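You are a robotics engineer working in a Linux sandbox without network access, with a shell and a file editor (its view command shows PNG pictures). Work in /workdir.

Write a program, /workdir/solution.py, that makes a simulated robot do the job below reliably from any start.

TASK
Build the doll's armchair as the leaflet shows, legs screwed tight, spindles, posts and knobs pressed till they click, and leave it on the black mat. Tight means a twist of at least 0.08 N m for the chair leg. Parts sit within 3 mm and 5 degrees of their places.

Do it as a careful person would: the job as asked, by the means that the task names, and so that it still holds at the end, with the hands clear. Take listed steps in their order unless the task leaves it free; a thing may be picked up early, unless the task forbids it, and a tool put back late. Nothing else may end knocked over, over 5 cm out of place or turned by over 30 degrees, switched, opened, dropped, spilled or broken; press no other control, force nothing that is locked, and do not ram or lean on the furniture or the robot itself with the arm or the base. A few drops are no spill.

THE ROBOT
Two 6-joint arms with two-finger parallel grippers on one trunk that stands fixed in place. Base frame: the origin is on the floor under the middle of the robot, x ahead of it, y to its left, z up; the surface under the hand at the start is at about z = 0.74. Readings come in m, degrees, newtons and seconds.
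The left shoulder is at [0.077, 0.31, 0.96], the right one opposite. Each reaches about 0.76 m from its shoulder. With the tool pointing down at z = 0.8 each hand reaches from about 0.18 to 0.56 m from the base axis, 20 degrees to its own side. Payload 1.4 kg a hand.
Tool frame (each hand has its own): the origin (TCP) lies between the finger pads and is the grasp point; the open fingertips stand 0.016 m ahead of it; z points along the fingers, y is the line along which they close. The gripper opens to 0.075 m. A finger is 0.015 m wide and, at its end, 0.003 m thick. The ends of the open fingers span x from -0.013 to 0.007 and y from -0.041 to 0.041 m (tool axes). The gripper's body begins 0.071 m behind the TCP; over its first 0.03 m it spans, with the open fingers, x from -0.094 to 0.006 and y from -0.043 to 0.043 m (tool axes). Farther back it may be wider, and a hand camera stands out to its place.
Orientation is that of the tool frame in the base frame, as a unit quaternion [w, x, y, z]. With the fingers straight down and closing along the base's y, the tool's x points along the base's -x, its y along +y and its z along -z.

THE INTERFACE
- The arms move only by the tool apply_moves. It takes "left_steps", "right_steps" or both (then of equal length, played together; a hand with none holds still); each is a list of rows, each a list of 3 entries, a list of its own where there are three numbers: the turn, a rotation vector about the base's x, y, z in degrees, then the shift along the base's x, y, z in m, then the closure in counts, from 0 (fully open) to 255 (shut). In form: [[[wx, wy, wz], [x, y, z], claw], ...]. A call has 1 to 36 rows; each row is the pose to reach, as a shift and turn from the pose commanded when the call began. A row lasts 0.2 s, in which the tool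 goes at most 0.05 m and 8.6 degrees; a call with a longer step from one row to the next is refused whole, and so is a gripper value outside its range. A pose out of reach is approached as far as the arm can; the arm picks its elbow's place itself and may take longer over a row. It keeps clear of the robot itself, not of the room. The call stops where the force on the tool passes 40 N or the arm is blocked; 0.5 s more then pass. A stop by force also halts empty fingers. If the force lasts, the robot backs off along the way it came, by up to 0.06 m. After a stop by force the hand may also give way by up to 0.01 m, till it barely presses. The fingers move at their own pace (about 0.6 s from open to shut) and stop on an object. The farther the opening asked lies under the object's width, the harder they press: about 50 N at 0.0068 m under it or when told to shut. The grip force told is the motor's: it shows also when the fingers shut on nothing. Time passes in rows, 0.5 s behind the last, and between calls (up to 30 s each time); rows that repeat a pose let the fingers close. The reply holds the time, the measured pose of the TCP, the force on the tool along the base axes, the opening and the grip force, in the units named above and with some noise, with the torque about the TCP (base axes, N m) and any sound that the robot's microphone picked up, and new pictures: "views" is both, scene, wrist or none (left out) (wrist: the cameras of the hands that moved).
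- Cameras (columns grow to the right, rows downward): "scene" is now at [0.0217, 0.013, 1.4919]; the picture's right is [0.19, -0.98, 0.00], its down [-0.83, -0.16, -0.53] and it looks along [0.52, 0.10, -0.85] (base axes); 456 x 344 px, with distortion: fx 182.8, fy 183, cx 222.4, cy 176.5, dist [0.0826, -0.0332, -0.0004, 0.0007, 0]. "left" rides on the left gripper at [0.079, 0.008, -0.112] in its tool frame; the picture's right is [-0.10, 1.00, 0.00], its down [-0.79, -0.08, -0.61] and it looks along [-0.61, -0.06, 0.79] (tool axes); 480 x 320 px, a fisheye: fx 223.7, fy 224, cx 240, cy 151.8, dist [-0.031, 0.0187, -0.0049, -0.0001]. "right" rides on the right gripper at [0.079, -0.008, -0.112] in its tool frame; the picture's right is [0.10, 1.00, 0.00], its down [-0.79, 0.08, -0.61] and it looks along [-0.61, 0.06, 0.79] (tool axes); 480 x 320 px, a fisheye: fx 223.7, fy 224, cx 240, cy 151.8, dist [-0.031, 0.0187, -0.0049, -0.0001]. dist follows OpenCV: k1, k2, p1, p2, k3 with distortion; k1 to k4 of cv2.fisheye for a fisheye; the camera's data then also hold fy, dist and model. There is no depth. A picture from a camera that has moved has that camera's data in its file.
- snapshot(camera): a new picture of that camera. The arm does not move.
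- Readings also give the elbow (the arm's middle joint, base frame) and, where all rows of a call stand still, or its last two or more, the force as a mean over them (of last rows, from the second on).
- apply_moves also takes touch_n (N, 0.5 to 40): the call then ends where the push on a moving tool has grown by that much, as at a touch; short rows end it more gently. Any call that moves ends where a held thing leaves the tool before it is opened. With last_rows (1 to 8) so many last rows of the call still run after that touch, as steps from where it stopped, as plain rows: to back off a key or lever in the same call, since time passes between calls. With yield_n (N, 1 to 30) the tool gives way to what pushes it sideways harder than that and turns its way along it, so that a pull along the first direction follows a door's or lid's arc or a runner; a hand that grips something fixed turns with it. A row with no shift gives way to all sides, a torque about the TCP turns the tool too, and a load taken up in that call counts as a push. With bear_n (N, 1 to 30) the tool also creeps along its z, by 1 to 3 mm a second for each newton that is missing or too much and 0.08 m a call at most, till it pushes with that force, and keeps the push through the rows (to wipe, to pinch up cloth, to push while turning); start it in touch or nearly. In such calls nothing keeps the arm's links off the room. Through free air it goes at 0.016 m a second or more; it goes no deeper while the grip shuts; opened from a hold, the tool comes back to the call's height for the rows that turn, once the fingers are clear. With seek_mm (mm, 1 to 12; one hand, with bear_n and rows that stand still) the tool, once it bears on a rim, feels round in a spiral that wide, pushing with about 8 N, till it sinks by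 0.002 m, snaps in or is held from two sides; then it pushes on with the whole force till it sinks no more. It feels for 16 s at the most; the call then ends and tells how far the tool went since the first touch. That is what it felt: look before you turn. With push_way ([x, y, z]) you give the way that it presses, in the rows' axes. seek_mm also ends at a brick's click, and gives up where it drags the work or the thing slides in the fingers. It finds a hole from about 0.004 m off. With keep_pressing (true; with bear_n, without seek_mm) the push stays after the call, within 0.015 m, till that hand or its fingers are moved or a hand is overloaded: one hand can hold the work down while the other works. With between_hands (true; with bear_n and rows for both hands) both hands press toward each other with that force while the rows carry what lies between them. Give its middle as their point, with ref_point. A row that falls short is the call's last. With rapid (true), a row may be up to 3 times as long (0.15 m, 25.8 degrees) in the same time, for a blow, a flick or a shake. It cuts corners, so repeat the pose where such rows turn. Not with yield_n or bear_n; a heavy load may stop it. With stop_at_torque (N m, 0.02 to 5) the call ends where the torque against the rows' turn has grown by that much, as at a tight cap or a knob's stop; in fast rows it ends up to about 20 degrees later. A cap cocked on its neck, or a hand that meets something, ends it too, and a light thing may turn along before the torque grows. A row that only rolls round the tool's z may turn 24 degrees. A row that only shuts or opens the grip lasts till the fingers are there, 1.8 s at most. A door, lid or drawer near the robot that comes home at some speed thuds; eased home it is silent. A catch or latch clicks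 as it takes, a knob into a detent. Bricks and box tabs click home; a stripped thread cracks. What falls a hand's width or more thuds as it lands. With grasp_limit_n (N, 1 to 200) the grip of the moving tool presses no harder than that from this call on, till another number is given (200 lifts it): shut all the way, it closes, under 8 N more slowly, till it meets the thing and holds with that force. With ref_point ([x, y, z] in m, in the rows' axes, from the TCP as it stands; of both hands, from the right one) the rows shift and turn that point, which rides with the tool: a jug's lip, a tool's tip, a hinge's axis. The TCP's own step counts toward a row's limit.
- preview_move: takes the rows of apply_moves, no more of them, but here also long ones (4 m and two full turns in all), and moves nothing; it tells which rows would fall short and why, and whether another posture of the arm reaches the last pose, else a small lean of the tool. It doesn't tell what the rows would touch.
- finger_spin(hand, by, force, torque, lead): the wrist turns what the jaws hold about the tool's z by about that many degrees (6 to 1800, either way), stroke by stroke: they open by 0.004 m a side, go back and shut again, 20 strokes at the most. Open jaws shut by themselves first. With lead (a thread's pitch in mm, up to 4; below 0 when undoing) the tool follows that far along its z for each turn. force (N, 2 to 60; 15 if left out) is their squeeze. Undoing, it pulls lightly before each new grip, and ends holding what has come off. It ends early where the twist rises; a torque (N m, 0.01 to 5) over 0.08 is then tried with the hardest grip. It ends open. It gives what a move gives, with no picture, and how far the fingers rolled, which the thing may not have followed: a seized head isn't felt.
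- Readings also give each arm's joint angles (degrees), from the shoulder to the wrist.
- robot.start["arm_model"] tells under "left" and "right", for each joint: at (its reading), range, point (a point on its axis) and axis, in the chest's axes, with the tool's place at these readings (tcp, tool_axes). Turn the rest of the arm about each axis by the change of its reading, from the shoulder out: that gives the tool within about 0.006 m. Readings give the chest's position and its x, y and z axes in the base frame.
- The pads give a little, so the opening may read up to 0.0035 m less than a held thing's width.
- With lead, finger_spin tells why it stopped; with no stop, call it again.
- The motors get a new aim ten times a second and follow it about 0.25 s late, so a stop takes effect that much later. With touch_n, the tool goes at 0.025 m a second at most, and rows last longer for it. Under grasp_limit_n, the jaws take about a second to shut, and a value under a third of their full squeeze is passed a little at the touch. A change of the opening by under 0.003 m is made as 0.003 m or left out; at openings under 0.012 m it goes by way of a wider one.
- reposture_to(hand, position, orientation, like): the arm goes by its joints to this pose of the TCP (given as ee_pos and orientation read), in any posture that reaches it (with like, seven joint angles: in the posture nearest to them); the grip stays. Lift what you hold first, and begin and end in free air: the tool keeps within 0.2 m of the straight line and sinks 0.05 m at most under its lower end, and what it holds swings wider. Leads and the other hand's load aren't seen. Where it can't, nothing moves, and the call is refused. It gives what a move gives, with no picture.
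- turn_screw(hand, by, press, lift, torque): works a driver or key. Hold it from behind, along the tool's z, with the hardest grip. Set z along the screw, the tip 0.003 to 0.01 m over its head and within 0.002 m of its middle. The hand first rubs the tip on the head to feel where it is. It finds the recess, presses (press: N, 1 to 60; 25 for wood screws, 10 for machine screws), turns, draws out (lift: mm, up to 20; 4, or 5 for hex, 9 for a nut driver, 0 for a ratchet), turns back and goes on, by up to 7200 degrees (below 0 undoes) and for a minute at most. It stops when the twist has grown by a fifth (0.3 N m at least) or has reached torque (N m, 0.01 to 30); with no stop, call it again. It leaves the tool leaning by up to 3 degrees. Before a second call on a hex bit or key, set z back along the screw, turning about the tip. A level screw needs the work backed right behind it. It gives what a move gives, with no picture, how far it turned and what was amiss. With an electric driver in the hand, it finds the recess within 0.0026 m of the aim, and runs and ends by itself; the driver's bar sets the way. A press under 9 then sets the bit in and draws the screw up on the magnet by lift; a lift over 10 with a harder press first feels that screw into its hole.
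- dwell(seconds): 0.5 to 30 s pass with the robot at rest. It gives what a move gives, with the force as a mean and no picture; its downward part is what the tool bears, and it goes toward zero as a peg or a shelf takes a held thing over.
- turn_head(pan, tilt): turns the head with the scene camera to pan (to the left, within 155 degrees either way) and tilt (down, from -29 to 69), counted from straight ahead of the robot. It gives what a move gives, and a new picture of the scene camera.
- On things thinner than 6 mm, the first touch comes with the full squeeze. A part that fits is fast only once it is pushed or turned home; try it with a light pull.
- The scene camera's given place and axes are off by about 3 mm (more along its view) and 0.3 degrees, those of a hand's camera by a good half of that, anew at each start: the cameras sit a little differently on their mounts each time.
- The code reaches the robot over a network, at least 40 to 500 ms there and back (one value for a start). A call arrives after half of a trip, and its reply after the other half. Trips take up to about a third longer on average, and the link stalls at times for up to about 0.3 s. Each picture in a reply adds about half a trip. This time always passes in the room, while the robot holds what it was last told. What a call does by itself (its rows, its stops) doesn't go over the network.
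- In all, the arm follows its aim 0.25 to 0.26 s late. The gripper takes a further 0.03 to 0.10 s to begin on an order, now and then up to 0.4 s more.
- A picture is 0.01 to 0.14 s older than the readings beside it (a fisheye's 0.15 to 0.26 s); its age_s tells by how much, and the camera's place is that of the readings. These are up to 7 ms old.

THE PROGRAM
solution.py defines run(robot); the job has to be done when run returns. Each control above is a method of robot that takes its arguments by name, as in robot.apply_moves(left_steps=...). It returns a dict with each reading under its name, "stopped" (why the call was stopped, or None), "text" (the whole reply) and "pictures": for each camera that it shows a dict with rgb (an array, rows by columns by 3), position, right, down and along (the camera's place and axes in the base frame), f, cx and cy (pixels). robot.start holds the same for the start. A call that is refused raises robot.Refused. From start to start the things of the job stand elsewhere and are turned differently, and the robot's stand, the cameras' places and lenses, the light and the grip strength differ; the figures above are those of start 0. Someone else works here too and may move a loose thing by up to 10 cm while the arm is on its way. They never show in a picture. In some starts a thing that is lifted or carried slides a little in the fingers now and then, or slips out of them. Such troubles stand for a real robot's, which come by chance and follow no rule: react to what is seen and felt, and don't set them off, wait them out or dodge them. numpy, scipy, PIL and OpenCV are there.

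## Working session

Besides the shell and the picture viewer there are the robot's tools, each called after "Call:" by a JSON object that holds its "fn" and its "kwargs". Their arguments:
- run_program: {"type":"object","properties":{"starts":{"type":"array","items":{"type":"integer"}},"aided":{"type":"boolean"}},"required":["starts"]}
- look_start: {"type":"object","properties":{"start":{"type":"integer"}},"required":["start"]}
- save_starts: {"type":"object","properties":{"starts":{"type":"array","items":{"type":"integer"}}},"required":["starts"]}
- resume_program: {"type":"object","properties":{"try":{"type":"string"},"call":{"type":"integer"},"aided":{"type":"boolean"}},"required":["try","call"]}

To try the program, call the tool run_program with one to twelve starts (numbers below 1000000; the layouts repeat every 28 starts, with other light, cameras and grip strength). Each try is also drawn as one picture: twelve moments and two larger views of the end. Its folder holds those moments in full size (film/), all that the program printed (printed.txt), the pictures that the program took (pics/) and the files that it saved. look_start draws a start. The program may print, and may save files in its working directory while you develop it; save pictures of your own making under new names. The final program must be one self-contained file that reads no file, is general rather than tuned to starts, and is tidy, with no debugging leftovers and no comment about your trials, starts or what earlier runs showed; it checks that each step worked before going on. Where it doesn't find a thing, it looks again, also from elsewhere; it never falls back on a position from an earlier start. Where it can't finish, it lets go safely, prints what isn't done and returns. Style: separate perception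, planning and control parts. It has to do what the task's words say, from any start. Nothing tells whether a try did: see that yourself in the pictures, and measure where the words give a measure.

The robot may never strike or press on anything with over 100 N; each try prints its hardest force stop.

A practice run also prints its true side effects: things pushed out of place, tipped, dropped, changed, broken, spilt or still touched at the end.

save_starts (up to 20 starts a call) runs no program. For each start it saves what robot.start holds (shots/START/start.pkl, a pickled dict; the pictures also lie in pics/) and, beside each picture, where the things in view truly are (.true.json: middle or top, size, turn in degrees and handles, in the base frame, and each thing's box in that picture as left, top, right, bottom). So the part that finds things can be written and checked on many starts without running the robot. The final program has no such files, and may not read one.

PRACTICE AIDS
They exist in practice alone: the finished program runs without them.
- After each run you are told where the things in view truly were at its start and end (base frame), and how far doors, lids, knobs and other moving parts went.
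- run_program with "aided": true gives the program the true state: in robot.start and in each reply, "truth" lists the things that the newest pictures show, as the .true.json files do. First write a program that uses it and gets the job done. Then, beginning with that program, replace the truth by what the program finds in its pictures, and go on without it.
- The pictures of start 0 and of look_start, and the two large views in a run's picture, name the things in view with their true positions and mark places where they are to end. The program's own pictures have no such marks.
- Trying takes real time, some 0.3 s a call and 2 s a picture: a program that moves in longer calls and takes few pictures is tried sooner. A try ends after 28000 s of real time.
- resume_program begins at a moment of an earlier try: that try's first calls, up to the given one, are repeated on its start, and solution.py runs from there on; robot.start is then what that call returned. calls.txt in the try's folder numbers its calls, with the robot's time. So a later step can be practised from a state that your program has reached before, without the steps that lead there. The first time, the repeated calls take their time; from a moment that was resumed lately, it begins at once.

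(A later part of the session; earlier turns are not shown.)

View /tmp/a.png

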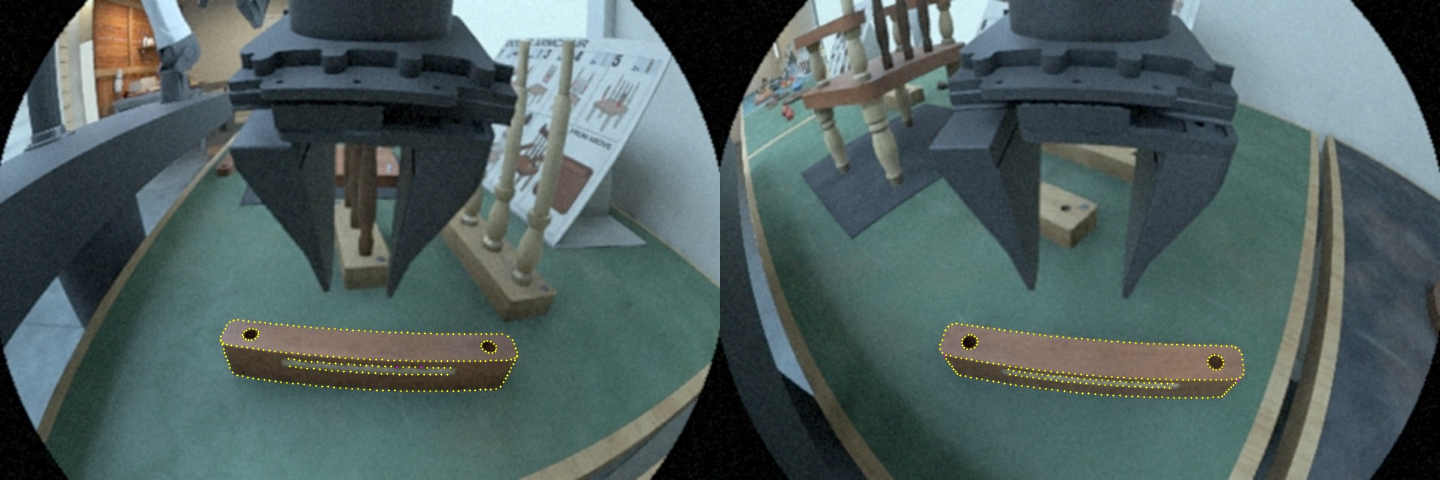

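```bash
cd /workdir; cat src/e_planning.py; sed -n 1,290p src/f_grasping.py
```

```text
# ======================================================================================
# Planning: clearances and routes.
# ======================================================================================

ROUTE_MARGIN = 0.015
JOINT_LEVERS = vec(0.45, 0.45, 0.35, 0.28, 0.22, 0.12)


class Stuck(Exception):
    """A step cannot be done, or did not work."""


class NoWay(Stuck):
    """No free way to a pose was found."""


def clearance(probes, obstacles, enough=0.03):
    """For each set of balls in a stack, the least distance to any obstacle; what is beyond enough is not told apart."""
    least = np.full(len(probes), enough)
    if not probes.size:
        return least
    middles = (probes[..., :3].min(1) + probes[..., :3].max(1)) / 2
    radii = (np.linalg.norm(probes[..., :3] - middles[:, None], axis=-1) + probes[..., 3]).max(1)
    for thing in obstacles:
        near = np.flatnonzero(thing.clearance(middles) < radii + enough)
        if len(near):
            least[near] = np.minimum(least[near], (thing.clearance(probes[near, :, :3]) - probes[near, :, 3]).min(1))
    return least


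class Space:
    """The room that one hand has to move in, at some opening and with what it holds.

    Unless others are given, the other hand counts where it is now. With bare, the load is left out.
    """

    def __init__(self, world, hand, width=None, ignoring=(), others=None, bare=False):
        self.hand = hand
        width = hand.width if width is None else width
        load = world.assembly(hand.held) if hand.held else []
        things = world.surroundings() + (world.other(hand).things if others is None else others)
        self.floor = [world.mat, world.border]
        self.obstacles = [thing for thing in things if thing not in [*load, *ignoring, *self.floor, world.bench]]
        self.obstacles.append(Thing("neighbours", NEIGHBOURS, np.eye(4), parent=world.station))
        fingers, housing, camera = (np.vstack([carry_probes(thing.local, thing.probes) for thing in things])
                                    for things in np.split(np.array(hand.body(None, hand.q, width)[:4]), (2, 3)))
        for group in (fingers, housing, camera):
            group[:, 3] += 0.03 * np.maximum(np.linalg.norm(group[:, :3], axis=1) - 0.02, 0)
        self.groups = [fingers, housing, camera] + [carry_probes(inverse(hand.T) @ part.T, part.probes) for part in load if not bare]
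        self.error = hand.error_at(hand.q)

    def clearance(self, q, tools=None):
        """The clearance at each of a stack of joint vectors. The fingers may come nearer to the bench than the rest."""
        frames = self.hand.linkage.links(q)
        tools = frames[-1] @ self.error if tools is None else tools
        stacks = [carry_probes(tools, group) for group in self.groups]
        stacks += [carry_probes(frames[joint] @ place, shapes[0].probes[:-16:6]) for joint, place, shapes in LINKS[1:]]
        over_bench = [clearance(stack, self.floor) for stack in stacks]
        over_bench[0] += 0.005 * (over_bench[0] > -0.0005)
        return np.min(over_bench + [clearance(stack, self.obstacles) for stack in stacks], axis=0)

    def clearance_at(self, tools):
        """The clearance at each of a stack of true tool poses; negative where the arm cannot get there."""
        q = self.hand.rough_joints(tools)
        return np.where(leeway(q) > 1, self.clearance(np.nan_to_num(q), tools), -1.0)

    def withdrawal(self, T):
        """A pose straight back from T, in the plane of the pads, where the hand is well clear; None if there is none."""
        distances, angles = np.arange(0, 0.091, 0.0075), np.radians(vec(0, 25, 50, 75, -25))
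        ways = T @ np.array([[shift(d * math.sin(a), 0, -d * math.cos(a)) for d in distances] for a in angles])
        room = self.clearance_at(ways.reshape(-1, 4, 4)).reshape(ways.shape[:2])
        free = np.minimum.accumulate(room[:, 1:], axis=1) > np.clip(room[0, 0] - 0.001, -0.003, 0.002)
        merit = np.minimum(room, ROUTE_MARGIN)[:, 1:] - 0.05 * np.abs(distances[1:] - 0.05) - 0.002 * np.abs(angles)[:, None]
        return ways[:, 1:][free][merit[free].argmax()] if free.any() else None

    def passes(self, a, b, room_a, room_b):
        """Whether the straight way between two joint vectors is free. Near its ends it may be as tight as they are."""
        span = length(np.radians(b - a) * JOINT_LEVERS)
        share = np.linspace(0, 1, int(span / 0.012) + 3)[1:-1]
        needed = np.minimum(ROUTE_MARGIN, np.minimum(room_a + 0.1 * span * share, room_b + 0.1 * span * (1 - share))) - 0.002
        return all((self.clearance(a + np.outer(share[i::3], b - a)) > needed[i::3]).all() for i in range(min(3, len(share))))

    def waypoints(self, start, goal, count):
        """Postures above and around the straight way."""
        random = np.random.default_rng(count)
        share = np.clip(random.uniform(-0.3, 1.3, (count, 1)), 0, 1)
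        tools = self.hand.linkage.tool(start + share * (goal - start) + random.normal(0, 1, (count, 6)) * count / 25)
        tools[:, :3, 3] += random.uniform((-0.1, -0.06, 0), (0.03, 0.06, 0.3), (count, 3)) * random.uniform(0.2, 1, (count, 1))
        q = self.hand.linkage.joints(tools)
        q[:, 3:] = np.clip(q[:, 3:], JOINT_LIMITS[3:, 0] + 6, JOINT_LIMITS[3:, 1] - 6)
        return q[leeway(q) > 4]

    def blocked_near(self, end, room, nodes):
        """For each of some joint vectors, whether the straight way to it from an end of a route is blocked right at that end."""
        spans, steps = np.linalg.norm(np.radians(nodes - end) * JOINT_LEVERS, axis=1), (0.012, 0.03, 0.06)
        return np.any([self.clearance(end + np.minimum(step / spans, 1)[:, None] * (nodes - end))
                       < min(ROUTE_MARGIN, room + 0.1 * step) - 0.002 for step in steps], axis=0)

    def route(self, goal):
        """Joint vectors that lead to the goal on free straight ways."""
        ends = np.array([self.hand.q, goal])
        end_room = self.clearance(ends)
        if self.passes(*ends, *end_room):
            return [goal]
        for count in (100, 400):
            vias = self.waypoints(*ends, count)
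            room = self.clearance(vias)
            nodes, room = np.vstack([ends, vias[room > ROUTE_MARGIN]]), np.r_[end_room, room[room > ROUTE_MARGIN]]
            cost = np.linalg.norm(np.radians(nodes[:, None] - nodes) * JOINT_LEVERS, axis=-1) + 0.02
            cost += 0.5 * (np.maximum(1.0 - origin(self.hand.linkage.tool(nodes))[:, 2], 0) + 4 * (0.03 - room))
            cost[0, 2:][self.blocked_near(ends[0], room[0], nodes[2:])] = np.inf
            cost[2:, 1][self.blocked_near(ends[1], room[1], nodes[2:])] = np.inf
            cost[0, 1], free = np.inf, set()
            for _ in range(count // 2):
                way = cheapest_way(cost, 0, 1)
                if way is None:
                    break
                for a, b in zip(way, way[1:]):
                    if (a, b) not in free and not self.passes(nodes[a], nodes[b], room[a], room[b]):
                        cost[a, b] = np.inf
                        cost[:, b] += 0.03 * (b != 1)
                        cost[a] += 0.03 * (a != 0)
                        break
                    free.add((a, b))
                else:
                    return list(nodes[way[1:]])
        raise NoWay(f"no free way for the {self.hand.side} hand")


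def cheapest_way(cost, start, goal):
    total, before = dijkstra(np.where(np.isfinite(cost), cost, 0), indices=start, return_predecessors=True)
    if not np.isfinite(total[goal]):
        return None
    way = [goal]
    while way[0] != start:
        way.insert(0, before[way[0]])
    return way


# ======================================================================================
# Planning: how to hold each part, where to set it down for a new grip, and where to look from.
# ======================================================================================

BACK_OFF = 0.048
LIFT = 0.035
FINGER_GAP = 0.009
RELEASE_GAP = 0.005
REGRIP_COST = 3.0
AWKWARD = 1.0


class Grip(NamedTuple):
    """The tool's pose on a part. A grip that is not square to the part serves only to move it to a better place."""
    pose: np.ndarray
    width: float
    cost: float
    square: bool = True


class Site(NamedTuple):
    """Where a part is taken or left: its pose, how far it must rise to be free, and the fingers' gap to it."""
    pose: np.ndarray
    lift: float
    gap: float = FINGER_GAP
    cost: float = 0.0


class Move(NamedTuple):
    """One carry. The poses are the part's, turned about its axis to suit the grip."""
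    hand: Hand
    grip: Grip
    source: Site
    target: Site
    last: bool


def grip_on(point, width, cost, lean, bearing=0, pad=(-2, 0, 4)):
    """The tool, leaning from a part's -z towards a bearing, with a point of its pads at a point of the part."""
    return Grip(tool_pose(millimetres(point), bearing, lean) @ pose(-millimetres(pad)), width / 1000, cost)


def rod_grips(name, *holds):
    """Grips round a turned part. A hold is a height, a cost and some leans; the steep leans are for a part that lies."""
    shape, grips = SHAPES[name][0], []
    for height, cost, leans in holds:
        radius = 1000 * shape.radius_at(height / 1000)
        for lean in leans:
            pad = (-1, 0, 18 - radius if abs(lean) >= 60 else 4)
            grips.append(grip_on((0, 0, height), 2 * radius, cost + (abs(lean - 10) / 50) ** 2, lean, pad=pad))
    housing = Thing("housing", HOUSING, np.eye(4))
    return [grip for grip in grips if housing.clearance(carry(inverse(grip.pose), shape.probes[:, :3])).min() > 0.008]


def board_grips(points, width, bearing, leans):
    """Grips across a board, with the fingertips just above its underside."""
    return [grip_on((x, y, 2.5 + 16 * math.cos(math.radians(lean)) + 5 * math.sin(math.radians(abs(lean)))), width,
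                    cost + (abs(lean - 10) / 50) ** 2, lean, bearing + way, pad=(0, 0, 0))
            for x, y, cost in points for lean in leans for way in (0, 180)]


GRIPS = {"leg": rod_grips("leg", (56, 0, (0, 15, 30, 45, 60, 90, -90))),
         "spindle": rod_grips("spindle", (118, 0, (-20, 10, 20, 30, 40, 50, 60)), (60, 0.3, (70, 90, -90))),
         "tall post": rod_grips("tall post", (132, 0, (-20, 10, 20, 30, 40, 50, 60)), (85, 0.3, (70, 90, -90))),
         "short post": rod_grips("short post", (64, 0, (-20, 10, 20, 30, 40, 50, 60)), (38, 0.3, (70, 90, -90))),
         "arm": board_grips([(-8, 0, 0), (-28, 0, 1), (22, 0, 1), (-48, 0, 2), (48, 0, 2)], 28, 0, (-20, 0, 20, 30, 37, 43, 49)),
         "crest": board_grips([(0, 0, 0)] + mirrored([(0, 30, 1), (0, 62, 2)]), 20, 90, (-20, 0, 20, 30, 40, 49, 60)),
         "knob": [grip_on((0, 0, 9.5), 19, ((abs(lean) - 45) / 100) ** 2, lean, pad=(-1, 0, 8.5))
                  for lean in (30, 45, 60, 75, 90, 105, 120, -60, -75, -90, -105)]}
SPINS = {name: turns(2, np.arange(0, 360, 15 if isinstance(SHAPES[name][0], Turning) else 360)) for name in SHAPES}


def strain(q):
    """How awkward a posture is; infinite if the arm cannot take it."""
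    free = leeway(q)
    awkward = 3 / np.maximum(free, 1) + 0.15 * (q[..., 5] / 90) ** 2 + 0.3 * (q[..., 4] / 70) ** 2
    return np.where(free > 2, awkward, np.inf)


def tightness(room):
    return np.where(room > 0.001, 0.004 / np.maximum(room, 0.001), np.inf)


def stations(tools, lift):
    """For tool poses at a site: those, the poses backed off along the fingers, and the lifted ones."""
    return np.array([tools, tools @ shift(z=-BACK_OFF / 2), tools @ shift(z=-BACK_OFF), shift(z=lift / 2) @ tools, shift(z=lift) @ tools])


def rough_cost(hand, tools, lift):
    """A lower bound of what it costs to take or leave a part with these tool poses."""
    lowest = carry(tools, millimetres([(98, 0, -100), (-94, 0, -63), (0, 43, -63), (0, -43, -63), (0, 0, 14)]))[..., 2].min(-1)
    cost = np.full(len(tools), np.inf)
    on = lowest > TABLE
    cost[on] = strain(hand.rough_joints(stations(tools[on], lift)[::2])).max(0) + tightness(0.03)
    return cost


def best_hold(world, part, hand, grip, site):
    """The cost of holding a part like this at a site, and the site with the turn of the part and the gap that suit best."""
    poses = site.pose @ SPINS[part.name]
    rough = rough_cost(hand, poses @ grip.pose, site.lift)
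    poses, rough, best = poses[np.isfinite(rough)], rough[np.isfinite(rough)], (np.inf, site)
    tools = stations(poses @ grip.pose, site.lift)
    for gap, extra in ((site.gap, 0), (0.45 * site.gap, 1.0)):
        if len(poses) and best[0] > rough.min() + extra:
            space = Space(world, hand, grip.width + 2 * gap, world.assembly(part), others=[], bare=True)
            room = space.clearance_at(tools.reshape(-1, 4, 4)).reshape(tools.shape[:2]).min(0)
            cost = rough + extra + tightness(room) - tightness(0.03)
            best = min(best, (cost.min(), site._replace(pose=poses[cost.argmin()], gap=gap)), key=lambda hold: hold[0])
    return best


def resting_places(world, part, count=30):
    """Free places on the bench where a part may be set down, in all its turns."""
    shape, sites = part.shapes[0], []
    things = [thing for thing in world.surroundings() if thing not in (part, world.mat, world.bench, world.border)]
    spots = vec([(x, y, TABLE + 0.01) for x in np.arange(0.22, 0.6, 0.035) for y in np.arange(-0.42, 0.43, 0.035)])
    off_mat = np.abs(carry(inverse(world.station.T), spots)[:, :2]).max(1) - MAT_SIDE / 2
    spots = spots[world.on_bench(spots, shape.radius + 0.02) & (np.abs(off_mat) > min(shape.radius, 0.02))]
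    room = np.min([np.linalg.norm(spots[:, None, :2] - carry(thing.T, thing.probes[:, :3])[:, :2], axis=-1).min(1)
                   for thing in things], axis=0) - shape.radius
    costs = 0.02 / np.maximum(room + 0.03, 0.001) + np.abs(spots[:, 0] - 0.35) + np.abs(np.abs(spots[:, 1]) - 0.15)
    for i in np.argsort(costs)[:count]:
        for rest in RESTS[part.name][:2 if part.name in ("leg", "knob") else 1]:
            for yaw in np.arange(0, 360, 360 if upright_turning(part, rest) else 30):
                sites.append(Site(shift(*spots[i, :2], world.floor_at(spots[i])) @ turn(z=yaw) @ rest, LIFT, cost=costs[i]))
    room = clearance(carry_probes(np.array([site.pose for site in sites]), part.probes), things)
    return [site for site, free in zip(sites, room) if free > 0.018]


def askew_grips(world, hand, part):
    """The freest grips from above on a part that lies hemmed in, whichever way it points."""
    size, along = np.ptp(part.probes[:, :3], axis=0).max(), part.T[:3, :3] @ part.lengthwise
    points = [part.middle + share * size * along for share in ((-0.25, 0, 0.25) if size > 0.05 else (0,))]
    tools = np.array([tool_pose(point, bearing, lean) @ shift(-0.002)
                      for point, bearing, lean in itertools.product(points, range(-100, 101, 10), (0, 5, 10, 15, 20, 25, 35))])
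    rise = world.floor_at(part.middle) + 0.0025 - carry(tools, millimetres([(5, 0, 16), (-5, 0, 16)]))[..., 2].min(1)
    tools[:, :3, 3] += tools[:, :3, 2] * (rise / tools[:, 2, 2])[:, None]
    balls = carry_probes(inverse(tools) @ part.T, part.probes)
    widths = 2 * ((np.abs(balls[..., 1]) + balls[..., 3]) * (np.abs(balls[..., 0] + 0.004) < 0.013)).max(1)
    cost = np.where(widths < 0.048, rough_cost(hand, tools, LIFT), np.inf)
    tools, widths, cost = (values[np.isfinite(cost)] for values in (tools, widths, cost))
    if len(tools):
        space = Space(world, hand, np.median(widths) + FINGER_GAP, [part], others=[], bare=True)
        cost += tightness(space.clearance_at(stations(tools, LIFT)[::2].reshape(-1, 4, 4)).reshape(3, -1).min(0))
    return [Grip(inverse(part.T) @ tools[i], widths[i], 4.0, False) for i in np.argsort(cost)[:4] if np.isfinite(cost[i])]


class Holds:
    """What it costs to hold a part in each way at some sites, the first being where it is. Bounds are made exact as needed."""

    def __init__(self, world, part):
        self.world, self.part, held = world, part, part.state == "held"
        self.options = [(part.parent, part.grip._replace(pose=inverse(part.local), cost=0))] if held else []
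        self.options += [(hand, grip) for hand in world.hands for grip in GRIPS[part.name]]
        if part.state == "loose":
            self.options += [(hand, grip) for hand in world.hands for grip in askew_grips(world, hand, part)]
        self.sites, self.costs, self.exact = [], np.zeros((len(self.options), 0)), {}
        self.add([Site(part.T, LIFT)])
        if held:
            self.costs[0, 0], self.costs[1:, 0], self.exact[0, 0] = -1, np.inf, self.sites[0]

    def add(self, sites):
        """Take up more sites. Gives their numbers."""
        poses = np.array([site.pose for site in sites])[:, None] @ SPINS[self.part.name]
        bounds = [rough_cost(hand, (poses @ grip.pose).reshape(-1, 4, 4), sites[0].lift).reshape(len(sites), -1).min(1) + grip.cost / 2
                  for hand, grip in self.options]
        self.sites, self.costs = self.sites + sites, np.hstack([self.costs, bounds])
        return np.arange(len(self.sites))[-len(sites):]

    def are_exact(self, *entries):
        """Whether the costs of these pairs of option and site are exact. If not, one more of them is made so."""
        for option, site in entries:
            if (option, site) not in self.exact:
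                cost, self.exact[option, site] = best_hold(self.world, self.part, *self.options[option], self.sites[site])
                self.costs[option, site] = cost + self.options[option][1].cost / 2
                return False
        return True

    def move(self, option, site, last):
        return Move(*self.options[option], self.exact[option, 0], self.exact[option, site], last)

    def direct(self, *sites):
        """The least cost of keeping one grip at these sites, and that option."""
        while True:
            total = self.costs[:, sites].sum(1)
            if not np.isfinite(total.min()) or self.are_exact(*[(total.argmin(), site) for site in sites]):
                return total.min(), total.argmin()

    def detour(self, places, target=None, limit=np.inf):
        """The best carry to a place from which a new grip leads on, to a target if one is given; None if that costs over a limit."""
        extra, places = vec([place.cost for place in places]), self.add(places)
        while True:
            there = self.costs[:, :1] + self.costs[:, places]
            onward = self.costs[:, places] + (0 if target is None else self.costs[:, [target]])
            total = there.min(0) + np.minimum(onward.min(0), 30 + extra) + extra
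            best = total.argmin()
            first, second = there[:, best].argmin(), onward[:, best].argmin()
            if total[best] >= limit:
                return None
            if self.are_exact((first, 0), (second, target or 0), (first, places[best]), (second, places[best])):
                return self.move(first, places[best], False)


def plan_carry(world, part, target):
    """The first carry on the best way to a site: straight there, or by a place for a new grip. A held part keeps its grip."""
    holds = Holds(world, part)
    target = holds.add([target])[0]
    holds.costs[[not grip.square for _, grip in holds.options], target] = np.inf
    cost, option = holds.direct(0, target)
    if cost > REGRIP_COST + 2 and np.isfinite(holds.direct(target)[0]):
        if move := holds.detour(resting_places(world, part), target, cost - REGRIP_COST):
            return move
    if np.isfinite(cost):
        return holds.move(option, target, True)
    raise Stuck(f"no way to bring the {part.name} to its place")


def plan_clearing(world, part):
    """A carry to a better place for a loose part that the built chair would make hard to get at; None if that is of no use."""
    holds, later = Holds(world, part), world.foreseen()
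    if part.state != "held" and not Holds(later, part).direct(0)[0] > holds.direct(0)[0] + 1.5:
        return None
    later.parts += [other for other in world.parts if other not in later.parts]
    return holds.detour([place for place in resting_places(later, part) if length(origin(place.pose) - world.station.position) > 0.22])


def viewpoint(world, hand, point, others=None, distance=0.2, across=None, part=None):
    """A free tool pose from which a hand's camera sees a point, or a part that is there; if a direction is given, from across that."""
    tools, costs = [], []
    for bearing, elevation, aside, reach in itertools.product(range(-120, 121, 15), (20, 35, 50, 65, 80), (-25, 0, 25), (0.85, 1.1, 1.4)):
        T = tool_pose((0, 0, 0), bearing + aside, max(72 - elevation, 2))
        sight = tool_pose((0, 0, 0), bearing, 90 - elevation)[:3, 2]
        tools.append(pose(point - distance * reach * sight - carry(T, origin(hand.camera.local))) @ T)
        alike = 0 if across is None else math.cos(math.radians(bearing - heading(across))) ** 2
        costs.append(2 * reach + 1.5 * alike + abs(elevation - 40) / 50 + abs(aside) / 200)
    tools = np.array(tools)
    costs += strain(hand.rough_joints(tools)) + 0.3 * np.linalg.norm(origin(tools) - hand.position, axis=1)
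    costs[origin(tools)[:, 2] < TABLE + 0.055] = np.inf
    space = Space(world, hand, others=others)
    hiding = [thing for thing in space.obstacles if part not in thing.lineage() and thing.clearance(point[None])[0] > 0.001]
    around, best, most = point + np.outer(np.linspace(-0.005, 0.009, 5), (0, 0, 1)), None, 0
    for some in np.array_split(np.argsort(costs), 25):
        some = some[np.isfinite(costs[some])]
        for T in tools[some][space.clearance_at(tools[some]) > 0.02] if len(some) else []:
            count = in_sight(origin(T @ hand.camera.local), around, hiding).sum()
            if count == len(around):
                return T
            if count > most:
                best, most = T, count
    return best


def plan_strokes(world, leg):
    """The hand, the grip and the widest range of turns in which a leg on its stud can be turned."""
    angles, plans = np.arange(0, 360, 5), []
    for hand, grip in itertools.product(world.hands, GRIPS["leg"][:4]):
        tools = leg.T @ turns(2, angles) @ grip.pose
        q = hand.rough_joints(np.array([tools, tools @ shift(z=-0.02)]))
        free = (leeway(q) > 4).all(0) & (np.abs(q[0, :, 4]) < 65) & (q[0, :, 2] > 44)
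        space = Space(world, hand, grip.width + 2 * FINGER_GAP, [leg], others=[], bare=True)
        free[free] = space.clearance_at(tools[free]) > 0.012
        for first in np.flatnonzero(free & ~np.roll(free, 1)):
            span = angles[np.roll(free, -first).argmin() - 1]
            used = min(span, 170)
            plans.append((used / (1 + grip.cost), hand, grip, angles[first] + (span + used) / 2, used))
    for _, hand, grip, first, span in sorted(plans, key=lambda plan: -plan[0]):
        angles = [angle for angle in np.arange(first, first - span - 1, -5)
                  if leeway(hand.joints_for(leg.T @ turn(z=angle) @ grip.pose)) > 3]
        runs = np.split(angles, np.flatnonzero(np.diff(angles) < -5) + 1)
        run = max(runs, key=len)
        if len(run) > max(4, span / 10):
            return hand, grip, run[0], run[0] - run[-1]
    raise Stuck("no room to turn a leg")


# ======================================================================================
# Planning: turning the chair over. By a leg it is laid on its side; by the seat's edge it is stood up.
# ======================================================================================

CHAIR_MIDDLE = millimetres(0, 0, -20)
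HOVER = 0.01
FORK_OPENING = 0.04
SIDES = (0, 90, 180, 270)


class Turnover(NamedTuple):
    cost: float
```

```bash
cd /workdir; grep -av "stops so far" runs/014_start25/printed.txt | sed -n 1,400p | grep -a -v "identify\|look " | cut -c1-210 | head -40
```

```text
[24 46s w59] ##  inspect [0.312 0.141 0.751] True seat loose [0.311 0.141 0.751] x-7 z[-0. -0. -1.]
[28 58s w86] ##  inspect [ 0.291 -0.266  0.753] True crest loose [ 0.289 -0.265  0.753] x68 z[0. 0. 1.]
[30 64s w98] ##  inspect [0.318 0.426 0.747] True arm loose [0.318 0.425 0.747] x34 z[0. 0. 1.]
[32 70s w114] ##  inspect [0.576 0.483 0.747] True arm loose [0.569 0.481 0.747] x70 z[0. 0. 1.]
[34 77s w127] ##  inspect [0.315 0.308 0.753] True knob loose [0.314 0.306 0.749] x166 z[-0.97  0.25  0.  ]
[36 84s w141] ##  inspect [0.484 0.425 0.749] False knob
[38 92s w148] ##  inspect [ 0.768 -0.33   0.749] False knob
[42 99s w156] ##  inspect [0.552 0.407 0.753] False knob
[42 99s w156] CHECKPOINT ## ready
[46 137s w315] left [0.3125 0.3063 0.7862] q [ -1.  20. 130.  27.   0.  13.] lag [-0.   0.8  0.6 -0.6 -0.5  0.4] F [-0.2 -0.2  1.2] M [0.02 0.08 0.01] w 37.0 miss [-2.4  0.7 -0.5] [-0.   0.1 -0.3]
[48 140s w318] left [0.3116 0.3074 0.7592] q [ -0.  25. 132.  21.   0.  13.] lag [ 0.1  1.1  0.7 -1.1 -0.2 -0.1] F [-0.4 -0.2  1.4] M [-0.03  0.03 -0.03] w 37.0 miss [-3.5  1.8  1.3] [-0.   0.3  0.1]
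[51 143s w321]   settle False [-1.2 -0.8 -0. ]
[52 144s w322] ##  took left  knob held [0.313 0.304 0.749] x165 z[-0.97  0.25 -0.  ] lean 0 w 18.0
[53 147s w325] left [0.3106 0.3044 0.7916] q [ -1.  19. 130.  28.   0.  13.] lag [-0.4 -0.4 -0.6  0.5 -0.1 -0. ] F [-0.1  0.  -1.8] M [-0.03 -0.05  0.  ] w 18.0 miss [-2.   0.  -1.1] [-0.   0.2  0. ]
[57 169s w393]   settle True [-0.6  1.9 -1. ]
[58 170s w395] apply_moves left hand out of reach, approached as far as the arm can: row 2 (row 2: the arm would meet the robot's body; short by 0.005 m and 0.0 degrees)
[58 170s w395] left [ 0.2203 -0.0717  0.7893] q [-71.  46.  84.  45.   0.  19.] lag [-0.4  4.6  1.6 -4.   0.3  0.5] F [ 1.1 -1.2  1.7] M [ 0.03  0.06 -0.04] w 18.0 miss [ 0.3 -1.5 27. ] [-0.9 -0.2  0.1]
[59 173s w400] apply_moves left hand out of reach, approached as far as the arm can: row 11 (row 11: the arm would meet the robot's body; short by 0.005 m and 0.0 degrees)
[59 173s w400] left [ 0.2208 -0.0725  0.79  ] q [-71.  45.  85.  45.   0.  19.] lag [-0.4  5.7  1.2 -4.2  0.2  1. ] F [0.5 0.  1.4] M [0.02 0.07 0.03] w 18.0 miss [ 0.7 -2.4 33.6] [-1.4 -0.5  0.1]
[61 178s w404] left [ 0.2223 -0.0794  0.896 ] q [-71.  38.  71.  64.   0.  19.] lag [-0.5  0.1  6.2 -6.   0.2  0.5] F [ 0.   1.3 -2.8] M [-0.05 -0.04 -0.04] w 37.9 miss [ 3.5 -8.4 32.4] [-1.1 -0.4 -0.1]
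[61 178s w404] ##  put down knob loose [ 0.221 -0.073  0.749] x-153 z[0. 1. 0.]
[64 183s w413] ##  inspect [ 0.221 -0.073  0.749] True knob loose [ 0.222 -0.069  0.749] x85 z[0.09 1.   0.  ]
[69 195s w426] left [0.4362 0.308  0.8672] q [  2.  21. 104.  43. -14.  60.] lag [ 0.1  4.8  3.9 -6.3  1.6  1.7] F [-0.4  0.2  1.9] M [-0.05  0.05  0.  ] w 42.0 miss [ 1.  -6.9 33.7] [-1.5 -1.1  0.2]
[71 199s w430] left [0.4402 0.3028 0.8396] q [  1.  25. 106.  38. -14.  59.] lag [ 0.   5.2  3.4 -6.4  1.3  1. ] F [0.5 0.8 0.8] M [-0.02  0.07 -0.04] w 42.0 miss [ 1.3 -5.9 33.8] [-1.2 -0.8  0.5]
[74 202s w433]   settle False [15.4  1.3 32.2]
Trouble: the leg is not where it should be
[75 203s w434] ## TROUBLE the leg is not where it should be check_grip < take < take_as_planned < pick_up < bring < mount < persist
[79 210s w440] left [0.459  0.2949 0.9253] q [ -1.  19.  94.  51. -13.  57.] lag [ 0.3  1.1  5.5 -6.   0.5  1.5] F [-1.3  0.1 -2.1] M [ 0.01 -0.05 -0.03] w 33.6 miss [ 6.6 -6.  35.7] [-0.6 -1.1  0.7]
[87 224s w454] left [0.4359 0.3076 0.8676] q [  2.  21. 104.  43. -14.  60.] lag [ 0.1  4.7  4.1 -6.6  1.5  1.4] F [0.4 1.  2.1] M [-0.01  0.04 -0.02] w 41.8 miss [ 1.1 -7.  33.9] [-1.3 -0.9 -0.1]
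[89 227s w458] left [0.4396 0.3016 0.8395] q [  1.  24. 107.  37. -14.  59.] lag [ 0.2  5.3  3.1 -6.   1.3  1.1] F [-0.2  1.2  2.7] M [-0.06  0.04  0.  ] w 41.8 miss [ 1.1 -6.9 33.5] [-1.3 -1.   0.4]
[92 230s w460]   settle False [-2.7 -1.  29.3]
Trouble: the leg is not where it should be
[93 232s w461] ## TROUBLE the leg is not where it should be check_grip < take < take_as_planned < pick_up < bring < mount < persist
[97 238s w465] left [0.4369 0.3142 0.9227] q [  2.  18.  96.  54. -14.  61.] lag [ 0.8  1.1  5.9 -6.4  0.2  1.8] F [-1.1 -0.3 -2.7] M [ 0.01 -0.06  0.02] w 35.5 miss [ 7.8 -4.7 36. ] [-1.  -1.2  0.5]
[105 252s w479] left [0.4361 0.3097 0.867 ] q [  2.  22. 104.  43. -14.  60.] lag [-0.2  4.8  3.7 -6.1  1.5  1.7] F [2.7 1.  2. ] M [-0.03  0.07  0.02] w 41.5 miss [ 1.1 -5.3 33.1] [-1.4 -1.1  0.4]
[107 256s w483] left [0.4391 0.3024 0.8397] q [  1.  25. 106.  38. -14.  59.] lag [-0.   5.3  3.2 -6.3  1.6  1.2] F [-0.5  1.3  1.4] M [-0.03  0.03 -0.03] w 41.5 miss [ 0.4 -6.4 33.5] [-1.5 -0.8  0.6]
[110 259s w485]   settle False [11.7 -2.3 30.5]
Trouble: the leg is not where it should be
[111 260s w486] ## TROUBLE the leg is not where it should be check_grip < take < take_as_planned < pick_up < bring < mount < persist
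[115 266s w491] left [0.4457 0.3124 0.9206] q [  3.  17.  97.  51. -16.  61.] lag [ 0.8  1.   5.5 -6.1  0.2  2.1] F [ 0.5 -0.1 -1.1] M [ 0.09 -0.04  0.08] w 33.8 miss [ 6.9 -4.8 34.1] [-1.1 -0.9  0.7]
```

```bash
cd /workdir; grep -a "out of reach, appr" runs/01[0-4]*/printed.txt | sed 's/apply_moves//; s/hand out of reach, approached as far as the arm can//' | cut -c1-200 | head -40; echo; grep -a "blocked\|passed\|stopped" runs/014*/printed.txt | grep -av "stops so far\|##\|Trouble" | cut -c1-220 | head -30
```

```text
runs/013_start8/printed.txt:[136 310s w422]  right : row 13 (row 13: the arm would meet the robot's body; short by 0.002 m and 7.0 degrees)
runs/013_start8/printed.txt:[137 311s w423]  right : row 1 (row 1: the arm would meet the robot's body; short by 0.02 m and 7.0 degrees)
runs/013_start8/printed.txt:[138 315s w427]  right : row 13 (row 13: joint 4 at its end (1 is at the shoulder); short by 0.005 m and 4.0 degrees)
runs/013_start8/printed.txt:[168 380s w527]  right : row 13 (row 13: the arm would meet the robot's body; short by 0.002 m and 9.0 degrees)
runs/013_start8/printed.txt:[169 381s w529]  right : row 1 (row 1: the arm would meet the robot's body; short by 0.019 m and 7.0 degrees)
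runs/013_start8/printed.txt:[170 385s w533]  right : row 13 (row 13: joint 4 at its end (1 is at the shoulder); short by 0.003 m and 3.0 degrees)
runs/014_start19/printed.txt:[610 1647s w2345]  left : row 16 (row 16: the arm would meet the robot's body; short by 0.007 m and 2.0 degrees)
runs/014_start19/printed.txt:[644 1730s w2454]  left : row 3 (row 3: joint 4 at its end (1 is at the shoulder); short by 0.007 m and 2.0 degrees)
runs/014_start19/printed.txt:[646 1732s w2457]  left : row 1 (row 1: joint 4 at its end (1 is at the shoulder); short by 0.034 m and 7.0 degrees)
runs/014_start19/printed.txt:[647 1733s w2458]  left : row 1 (row 1: joint 4 at its end (1 is at the shoulder); short by 0.012 m and 4.0 degrees)
runs/014_start19/printed.txt:[650 1744s w2470]  left : row 1 (row 1: joint 4 at its end (1 is at the shoulder); short by 0.012 m and 4.0 degrees)
runs/014_start19/printed.txt:[651 1745s w2471]  left : row 1 (row 1: joint 4 at its end (1 is at the shoulder); short by 0.025 m and 6.0 degrees)
runs/014_start19/printed.txt:[653 1748s w2475]  left : row 1 (row 1: joint 4 at its end (1 is at the shoulder); short by 0.025 m and 6.0 degrees)
runs/014_start19/printed.txt:[654 1749s w2476]  left : row 1 (row 1: joint 4 at its end (1 is at the shoulder); short by 0.025 m and 6.0 degrees)
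runs/014_start19/printed.txt:[656 1752s w2480]  left : row 1 (row 1: joint 4 at its end (1 is at the shoulder); short by 0.025 m and 6.0 degrees)
runs/014_start19/printed.txt:[657 1753s w2482]  left : row 1 (row 1: joint 4 at its end (1 is at the shoulder); short by 0.024 m and 7.0 degrees)
runs/014_start19/printed.txt:[659 1762s w2504]  left : row 1 (row 1: joint 4 at its end (1 is at the shoulder); short by 0.026 m and 7.0 degrees)
runs/014_start19/printed.txt:[660 1763s w2505]  left : row 1 (row 1: joint 4 at its end (1 is at the shoulder); short by 0.006 m and 2.0 degrees)
runs/014_start19/printed.txt:[663 1767s w2510]  left : row 1 (row 1: joint 4 at its end (1 is at the shoulder); short by 0.006 m and 2.0 degrees)
runs/014_start19/printed.txt:[774 2064s w2944]  left : row 14 (row 14: joint 6 at its end (1 is at the shoulder); short by 0.013 m and 3.0 degrees) | stops so far: 1
runs/014_start19/printed.txt:[775 2066s w2945]  left : row 1 (row 1: joint 6 at its end (1 is at the shoulder); short by 0.013 m and 4.0 degrees) | stops so far: 1
runs/014_start19/printed.txt:[778 2069s w2950]  left : row 1 (row 1: joint 6 at its end (1 is at the shoulder); short by 0.015 m and 4.0 degrees) | stops so far: 1
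runs/014_start19/printed.txt:[780 2071s w2953]  left : row 1 (row 1: joint 6 at its end (1 is at the shoulder); short by 0.017 m and 4.0 degrees) | stops so far: 1
runs/014_start25/printed.txt:[58 170s w395]  left : row 2 (row 2: the arm would meet the robot's body; short by 0.005 m and 0.0 degrees)
runs/014_start25/printed.txt:[59 173s w400]  left : row 11 (row 11: the arm would meet the robot's body; short by 0.005 m and 0.0 degrees)
runs/014_start7/printed.txt:[618 1584s w2101]  right : row 3 (row 3: the arm would meet the other arm; short by 0.006 m and 1.0 degrees)
runs/014_start7/printed.txt:[619 1586s w2103]  right : row 1 (row 1: the arm would meet the other arm; short by 0.006 m and 1.0 degrees)
runs/014_start7/printed.txt:[620 1587s w2105]  right : row 1 (row 1: the arm would meet the other arm; short by 0.005 m and 1.0 degrees)
runs/014_start7/printed.txt:[621 1588s w2107]  right : row 1 (row 1: the arm would meet the other arm; short by 0.006 m and 1.0 degrees)
runs/014_start7/printed.txt:[622 1589s w2109]  right : row 1 (row 1: the arm would meet the other arm; short by 0.005 m and 1.0 degrees)
runs/014_start7/printed.txt:[623 1590s w2111]  right : row 1 (row 1: the arm would meet the other arm; short by 0.005 m and 1.0 degrees)
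runs/014_start7/printed.txt:[624 1592s w2113]  right : row 2 (row 2: the arm would meet the other arm; short by 0.005 m and 1.0 degrees)
runs/014_start7/printed.txt:[625 1593s w2115]  right : row 1 (row 1: the arm would meet the other arm; short by 0.005 m and 1.0 degrees)
runs/014_start7/printed.txt:[626 1594s w2117]  right : row 1 (row 1: the arm would meet the other arm; short by 0.004 m and 1.0 degrees)
runs/014_start7/printed.txt:[646 1652s w2230]  left : row 5 (row 5: the arm would meet the other arm; short by 0.004 m and 7.0 degrees)
runs/014_start7/printed.txt:[647 1654s w2235]  left : row 4 (row 4: the arm would meet the other arm; short by 0.005 m and 6.0 degrees)
runs/014_start7/printed.txt:[649 1657s w2245]  left : row 1 (row 1: the arm would meet the other arm; short by 0.005 m and 6.0 degrees)
runs/014_start7/printed.txt:[650 1658s w2247]  left : row 1 (row 1: the arm would meet the other arm; short by 0.038 m and 8.0 degrees)
runs/014_start7/printed.txt:[652 1662s w2258]  left : row 1 (row 1: the arm would meet the other arm; short by 0.022 m and 4.0 degrees)
runs/014_start7/printed.txt:[653 1664s w2260]  left : row 1 (row 1: the arm would meet the other arm; short by 0.008 m and 5.0 degrees)

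runs/014_start0/printed.txt:[797 1854s w2605] apply_moves stopped in row 4 (right hand): the held thing left the tool; the commanded pose is now the measured one
```

```bash
cd /workdir; grep -a "##" runs/014_start7/printed.txt | grep -av "push\|inspect" | cut -c1-200 | tail -28
```

```text
[498 1334s w1743] ##  took right  spindle held [ 0.427 -0.249  0.826] x-15 z[-0.01  0.    1.  ] lean 30 w 8.4
[507 1353s w1777] ##  engaged 12.0 spindle pins [[-0.1, -0.2, 3.0]] tilt [0.  0.1 0.2] F [3.8 2.7 1.8] click False
[515 1369s w1798] CHECKPOINT ## mounted spindle
[523 1385s w1816] ##  took right  spindle held [ 0.428 -0.293  0.826] x0 z[-0.01  0.    1.  ] lean 30 w 7.7
[532 1404s w1851] ##  engaged 12.0 spindle pins [[-0.2, 0.6, 4.2]] tilt [-0.   0.3 -0.2] F [3.9 1.3 0.7] click False
[540 1420s w1871] CHECKPOINT ## mounted spindle
[549 1436s w1886] ##  took right  tall post held [ 0.538 -0.297  0.84 ] x-45 z[-0.  0.  1.] lean 40 w 10.8
[562 1462s w1929] ##  engaged 12.0 tall post pins [[-1.3, 1.1, 2.1]] tilt [0.2 0.4 0.1] F [3.6 3.4 1.8] click False
[570 1478s w1952] CHECKPOINT ## mounted tall post
[578 1493s w1971] ##  took right  tall post held [ 0.537 -0.345  0.84 ] x0 z[-0.01 -0.    1.  ] lean 31 w 10.3
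[589 1515s w2006] ##  engaged 12.0 tall post pins [[-0.0, 1.2, 3.0]] tilt [-0.1  0.1  0.3] F [2.5 0.8 1.6] click False
[597 1531s w2028] CHECKPOINT ## mounted tall post
[604 1544s w2041] ##  took right  short post held [ 0.537 -0.201  0.789] x0 z[-0.01 -0.    1.  ] lean 30 w 16.3
[614 1578s w2090] ##  engaged 12.0 short post pins [[0.4, 0.1, 7.2]] tilt [ 0.1 -0.4  0.2] F [0.  1.5 2.8] click False
[628 1596s w2124] ## TROUBLE the seat is not where it should be look < watch < insert < mount < persist
[690 1725s w2403] ## TROUBLE the seat is not where it should be look < watch < present < mount < persist
[851 2023s w3207] ## SKIPPED the left hand was stopped: stopped in row 6 (left hand): the arm was blocked (hand on something outside); the commanded pose is now the measured one
[857 2039s w3258] ## TROUBLE no free way for the left hand route < travel < travel < take < take_as_planned < pick_up < bring < mount < persist
[859 2047s w3278] ## TROUBLE no free way for the left hand route < travel < travel < take < take_as_planned < pick_up < bring < mount < persist
[861 2055s w3300] ## SKIPPED no free way for the left hand
[863 2066s w3336] ## TROUBLE no free way for the left hand route < travel < travel < take < take_as_planned < pick_up < bring < mount < persist
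[865 2081s w3366] ## TROUBLE no free way for the left hand route < travel < travel < take < take_as_planned < pick_up < bring < mount < persist
[867 2089s w3385] ## SKIPPED no free way for the left hand
[869 2100s w3435] ## TROUBLE no free way for the left hand route < travel < travel < take < take_as_planned < pick_up < bring < mount < persist
[871 2130s w3504] ## TROUBLE no free way for the left hand route < travel < travel < take < take_as_planned < pick_up < bring < mount < persist
[873 2155s w3563] ## SKIPPED no free way for the left hand
[877 2189s w3627] ## undone ['2 x short post', '2 x arm', '1 x crest', '2 x knob']
[877 2189s w3627] ## END cpu 459
```

```bash
cd /workdir; L() { grep -a "^\[" runs/$1/printed.txt | awk -F'[][ ]' -v a=$2 -v b=$3 '$2>=a && $2<=b' | grep -av "\] apply_moves stops so far: [0-9]*$" | sed 's/hand out of reach, approached as far as the arm can//; s/ w[0-9]*\]/]/' | cut -c1-${4:-200}; }; declare -f L > tools/L.sh; L 014_start7 604 656 190
```

```text
[604 1544s] ##  took right  short post held [ 0.537 -0.201  0.789] x0 z[-0.01 -0.    1.  ] lean 30 w 16.3
[605 1547s] right [ 0.5325 -0.2025  0.8458] q [13. 36. 91. 24. -7. 14.] lag [-0.2 -0.9 -0.7  0.6  0.4 -0.2] F [-1.1  0.8 -1.4] M [-0.01 -0.03 -0.02] w 16.3 miss [-1.3 -1.4 -3.9] [ 0.1  0.4 -
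[610 1570s] look 0.83/639 0.84/852 | l  r[ 0.07 -0.09 -0.02] t[ 0.3 -0.1  0.9] | r  r[ 0.11  0.16 -0.09] t[0.4 0.7 1. ] | short post 0.56 r[-0.21 -0.52  0.01] t[ 1.2 -0.2 -0.5] | seat 0.83 r
[611 1574s] right [0.444  0.0647 0.9295] q [43. 44. 57. 50.  1.  2.] lag [-0.3 -0.7  0.4 -0.7  0.5 -0.1] F [4.5 3.3 1.7] M [-0.08  0.05  0.06] w 16.3 miss [-0.9 -0.5 -3. ] [-0.3  0.2  0. ]
[613 1574s] look 0.86/613 0.86/900 | l  r[-0.04  0.04 -0.06] t[ 0.6  0.2 -0. ] | r  r[ 0.02  0.03 -0.1 ] t[ 0.6 -0.1  0.8] | short post 0.69 r[ 0.22 -0.8   0.  ] t[ 1.   0.3 -0.8] | seat 0.8
[614 1578s] right [0.4447 0.065  0.9237] q [43. 44. 58. 49.  1.  2.] lag [-0.   1.1  0.4 -0.6 -0.6  0.4] F [0.  1.5 2.8] M [-0.06  0.04  0.04] w 16.3 miss [-0.   0.   2.2] [ 0.3 -0.2  0.2]
[614 1578s]   rel short post pins [[0.4, 0.1, 7.2]] tilt [ 0.1 -0.4  0.2] F [0.  1.5 2.8] click False
[614 1578s] ##  engaged 12.0 short post pins [[0.4, 0.1, 7.2]] tilt [ 0.1 -0.4  0.2] F [0.  1.5 2.8] click False
[615 1580s] right [0.4451 0.0652 0.9172] q [43. 44. 59. 48.  1.  2.] lag [ 0.3  0.9  0.8 -0.9 -0.7  0.7] F [1.1 0.2 1.8] M [-0.05  0.06  0.09] w 16.3 miss [0.3 0.2 1.6] [ 0.2 -0.1  0. ]
[615 1580s]   rel short post pins [[0.7, 0.0, 0.7]] tilt [ 0.1 -0.2  0. ] F [1.1 0.2 1.8] click False
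[616 1581s] ##   push 4.0 short post pins [[0.2, 0.2, -2.3]] tilt [-0.  -0.  -0.2] F [3.7 2.  9.1] click False 
[617 1583s] ##   push 8.0 short post pins [[-0.1, 0.5, -3.7]] tilt [-0.1  0.  -0.2] F [ 1.  -0.2  9.6] click False 
[618 1584s] apply_moves right : row 3 (row 3: the arm would meet the other arm; short by 0.006 m and 1.0 degrees)
[618 1584s] ##   push 12.0 short post pins [[-0.5, 0.5, -4.7]] tilt [-0.1  0.1 -0.2] F [-0.4  0.1 10.3] click False 
[619 1586s] apply_moves right : row 1 (row 1: the arm would meet the other arm; short by 0.006 m and 1.0 degrees)
[619 1586s] ##   push 16.0 short post pins [[-0.5, 0.5, -4.7]] tilt [-0.1  0.1 -0.2] F [-1.2 -1.9 11.7] click False 
[620 1587s] apply_moves right : row 1 (row 1: the arm would meet the other arm; short by 0.005 m and 1.0 degrees)
[620 1587s] ##   push 20.0 short post pins [[-0.5, 0.5, -4.7]] tilt [-0.1  0.1 -0.2] F [ 1.7  0.6 12. ] click False 
[621 1588s] apply_moves right : row 1 (row 1: the arm would meet the other arm; short by 0.006 m and 1.0 degrees)
[621 1588s] ##   push 24.0 short post pins [[-0.5, 0.5, -4.7]] tilt [-0.1  0.1 -0.2] F [ 1.9  0.  12. ] click False 
[622 1589s] apply_moves right : row 1 (row 1: the arm would meet the other arm; short by 0.005 m and 1.0 degrees)
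[622 1589s] ##   push 28.0 short post pins [[-0.5, 0.5, -4.7]] tilt [-0.1  0.1 -0.2] F [ 1.5  0.6 13.1] click False 
[623 1590s] apply_moves right : row 1 (row 1: the arm would meet the other arm; short by 0.005 m and 1.0 degrees)
[623 1590s] ##   push 32.0 short post pins [[-0.4, 0.3, -4.6]] tilt [-0.2  0.1 -0.3] F [-3.9 -2.8  9.9] click False 
[624 1592s] apply_moves right : row 2 (row 2: the arm would meet the other arm; short by 0.005 m and 1.0 degrees)
[624 1592s] ##   push 36.0 short post pins [[-0.8, 0.3, -5.1]] tilt [-0.2  0.2 -0.3] F [-0.5 -0.1  9.8] click False 
[625 1593s] apply_moves right : row 1 (row 1: the arm would meet the other arm; short by 0.005 m and 1.0 degrees)
[625 1593s] ##   push 40.0 short post pins [[-0.9, 0.4, -5.2]] tilt [-0.1  0.2 -0.3] F [-1.3 -1.5 11. ] click False 
[626 1594s] apply_moves right : row 1 (row 1: the arm would meet the other arm; short by 0.004 m and 1.0 degrees)
[626 1594s] ##   push 44.0 short post pins [[-0.9, 0.4, -5.2]] tilt [-0.1  0.2 -0.3] F [-3.3 -1.1 10.6] click False 
[627 1596s] ##   push None short post pins [[172.4, -1.3, 102.8]] tilt [ -0.2 -33.4  -0.5] F [ 0.8 -0.6 -0.2] click False 
[628 1596s] look 0.68/140 | r  r[-0.22 -0.16  0.12] t[-1.   0.8 -0.3] | short post 0.58 r[-0.98 -0.26 -0.  ] t[ 3.2 -1.2  0.3] | seat 0.00 r[ 0. -0. -0.] t[-0. -0.  0.]
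[628 1596s] look 0.68/140 | r  r[-0.22 -0.16  0.12] t[-1.   0.8 -0.3] | short post 0.58 r[-0.98 -0.26 -0.  ] t[ 3.2 -1.2  0.3] | seat 0.00 r[ 0. -0. -0.] t[-0. -0.  0.]
[628 1596s] look 0.68/140 | r  r[-0.22 -0.16  0.12] t[-1.   0.8 -0.3] | short post 0.58 r[-0.98 -0.26 -0.  ] t[ 3.2 -1.2  0.3]
[628 1596s] ## TROUBLE the seat is not where it should be look < watch < insert < mount < persist
[631 1600s] identify 0.78 seat loose [0.427 0.002 0.852] x-49 z[0. 0. 1.]
[633 1605s] look 0.99/159 | l  r[-0.14 -0.18 -0.09] t[ 0.5 -0.3  0.8]
[633 1605s] identify 0.33 seat loose [0.412 0.015 0.852] x-18 z[0. 0. 1.]
[633 1605s] ##  inspect [0.427 0.002 0.852] False seat
[637 1622s] look 0.96/227 | l  r[ 0.02 -0.04 -0.07] t[ 0.2 -0.6 -0.4]
[637 1622s] identify 0.43 seat loose [ 0.402 -0.018  0.852] x-49 z[0. 0. 1.]
[637 1622s] ##  inspect [0.434 0.001 0.852] False seat
[639 1629s] look 0.98/156 | l  r[-0.08 -0.16 -0.01] t[ 0.  -0.2  0.8]
[639 1629s] identify 0.20 seat loose [0.411 0.043 0.852] x65 z[0. 0. 1.]
[639 1629s] ##  inspect [0.424 0.018 0.852] False seat
[641 1636s] look 0.95/276 | l  r[-0.12 -0.03  0.15] t[ 0.3  0.2 -1. ]
[641 1636s] identify 0.32 seat loose [ 0.43  -0.003  0.852] x-46 z[0. 0. 1.]
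[641 1636s] ##  inspect [ 0.451 -0.005  0.852] False seat
[643 1642s] look 0.98/367 | l  r[-0.04 -0.02  0.02] t[ 0.   0.  -0.1]
[645 1648s] look 0.92/354 | l  r[-0.07 -0.01  0.13] t[ 0.6 -0.4 -0.5]
[645 1648s] identify 0.09 seat loose [ 0.393 -0.003  0.852] x111 z[0. 0. 1.]
[645 1648s] ##  inspect [0.414 0.028 0.852] False seat
[646 1652s] apply_moves left : row 5 (row 5: the arm would meet the other arm; short by 0.004 m and 7.0 degrees)
[647 1654s] apply_moves left : row 4 (row 4: the arm would meet the other arm; short by 0.005 m and 6.0 degrees)
[648 1654s] look 0.96/480 | l  r[0.02 0.01 0.06] t[ 0.4  0.8 -0.7]
[648 1654s] identify 0.20 seat loose [ 0.433 -0.018  0.852] x-31 z[0. 0. 1.]
[648 1654s] ##  inspect [ 0.423 -0.008  0.852] False seat
[649 1657s] apply_moves left : row 1 (row 1: the arm would meet the other arm; short by 0.005 m and 6.0 degrees)
[650 1658s] apply_moves left : row 1 (row 1: the arm would meet the other arm; short by 0.038 m and 8.0 degrees)
[651 1658s] look 0.95/480 | l  r[0.07 0.05 0.08] t[ 0.1 -0.2 -0.2]
[651 1658s] identify 0.19 seat loose [ 0.433 -0.018  0.852] x-31 z[0. 0. 1.]
[651 1658s] ##  inspect [0.394 0.016 0.852] False seat
[652 1662s] apply_moves left : row 1 (row 1: the arm would meet the other arm; short by 0.022 m and 4.0 degrees)
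[653 1664s] apply_moves left : row 1 (row 1: the arm would meet the other arm; short by 0.008 m and 5.0 degrees)
[654 1664s] look 0.95/480 | l  r[0.02 0.   0.02] t[-0.  -0.2 -0. ]
[655 1666s] apply_moves left : row 1 (row 1: the arm would meet the other arm; short by 0.009 m and 6.0 degrees)
[656 1667s] apply_moves left : row 1 (row 1: the arm would meet the other arm; short by 0.009 m and 6.0 degrees)
```

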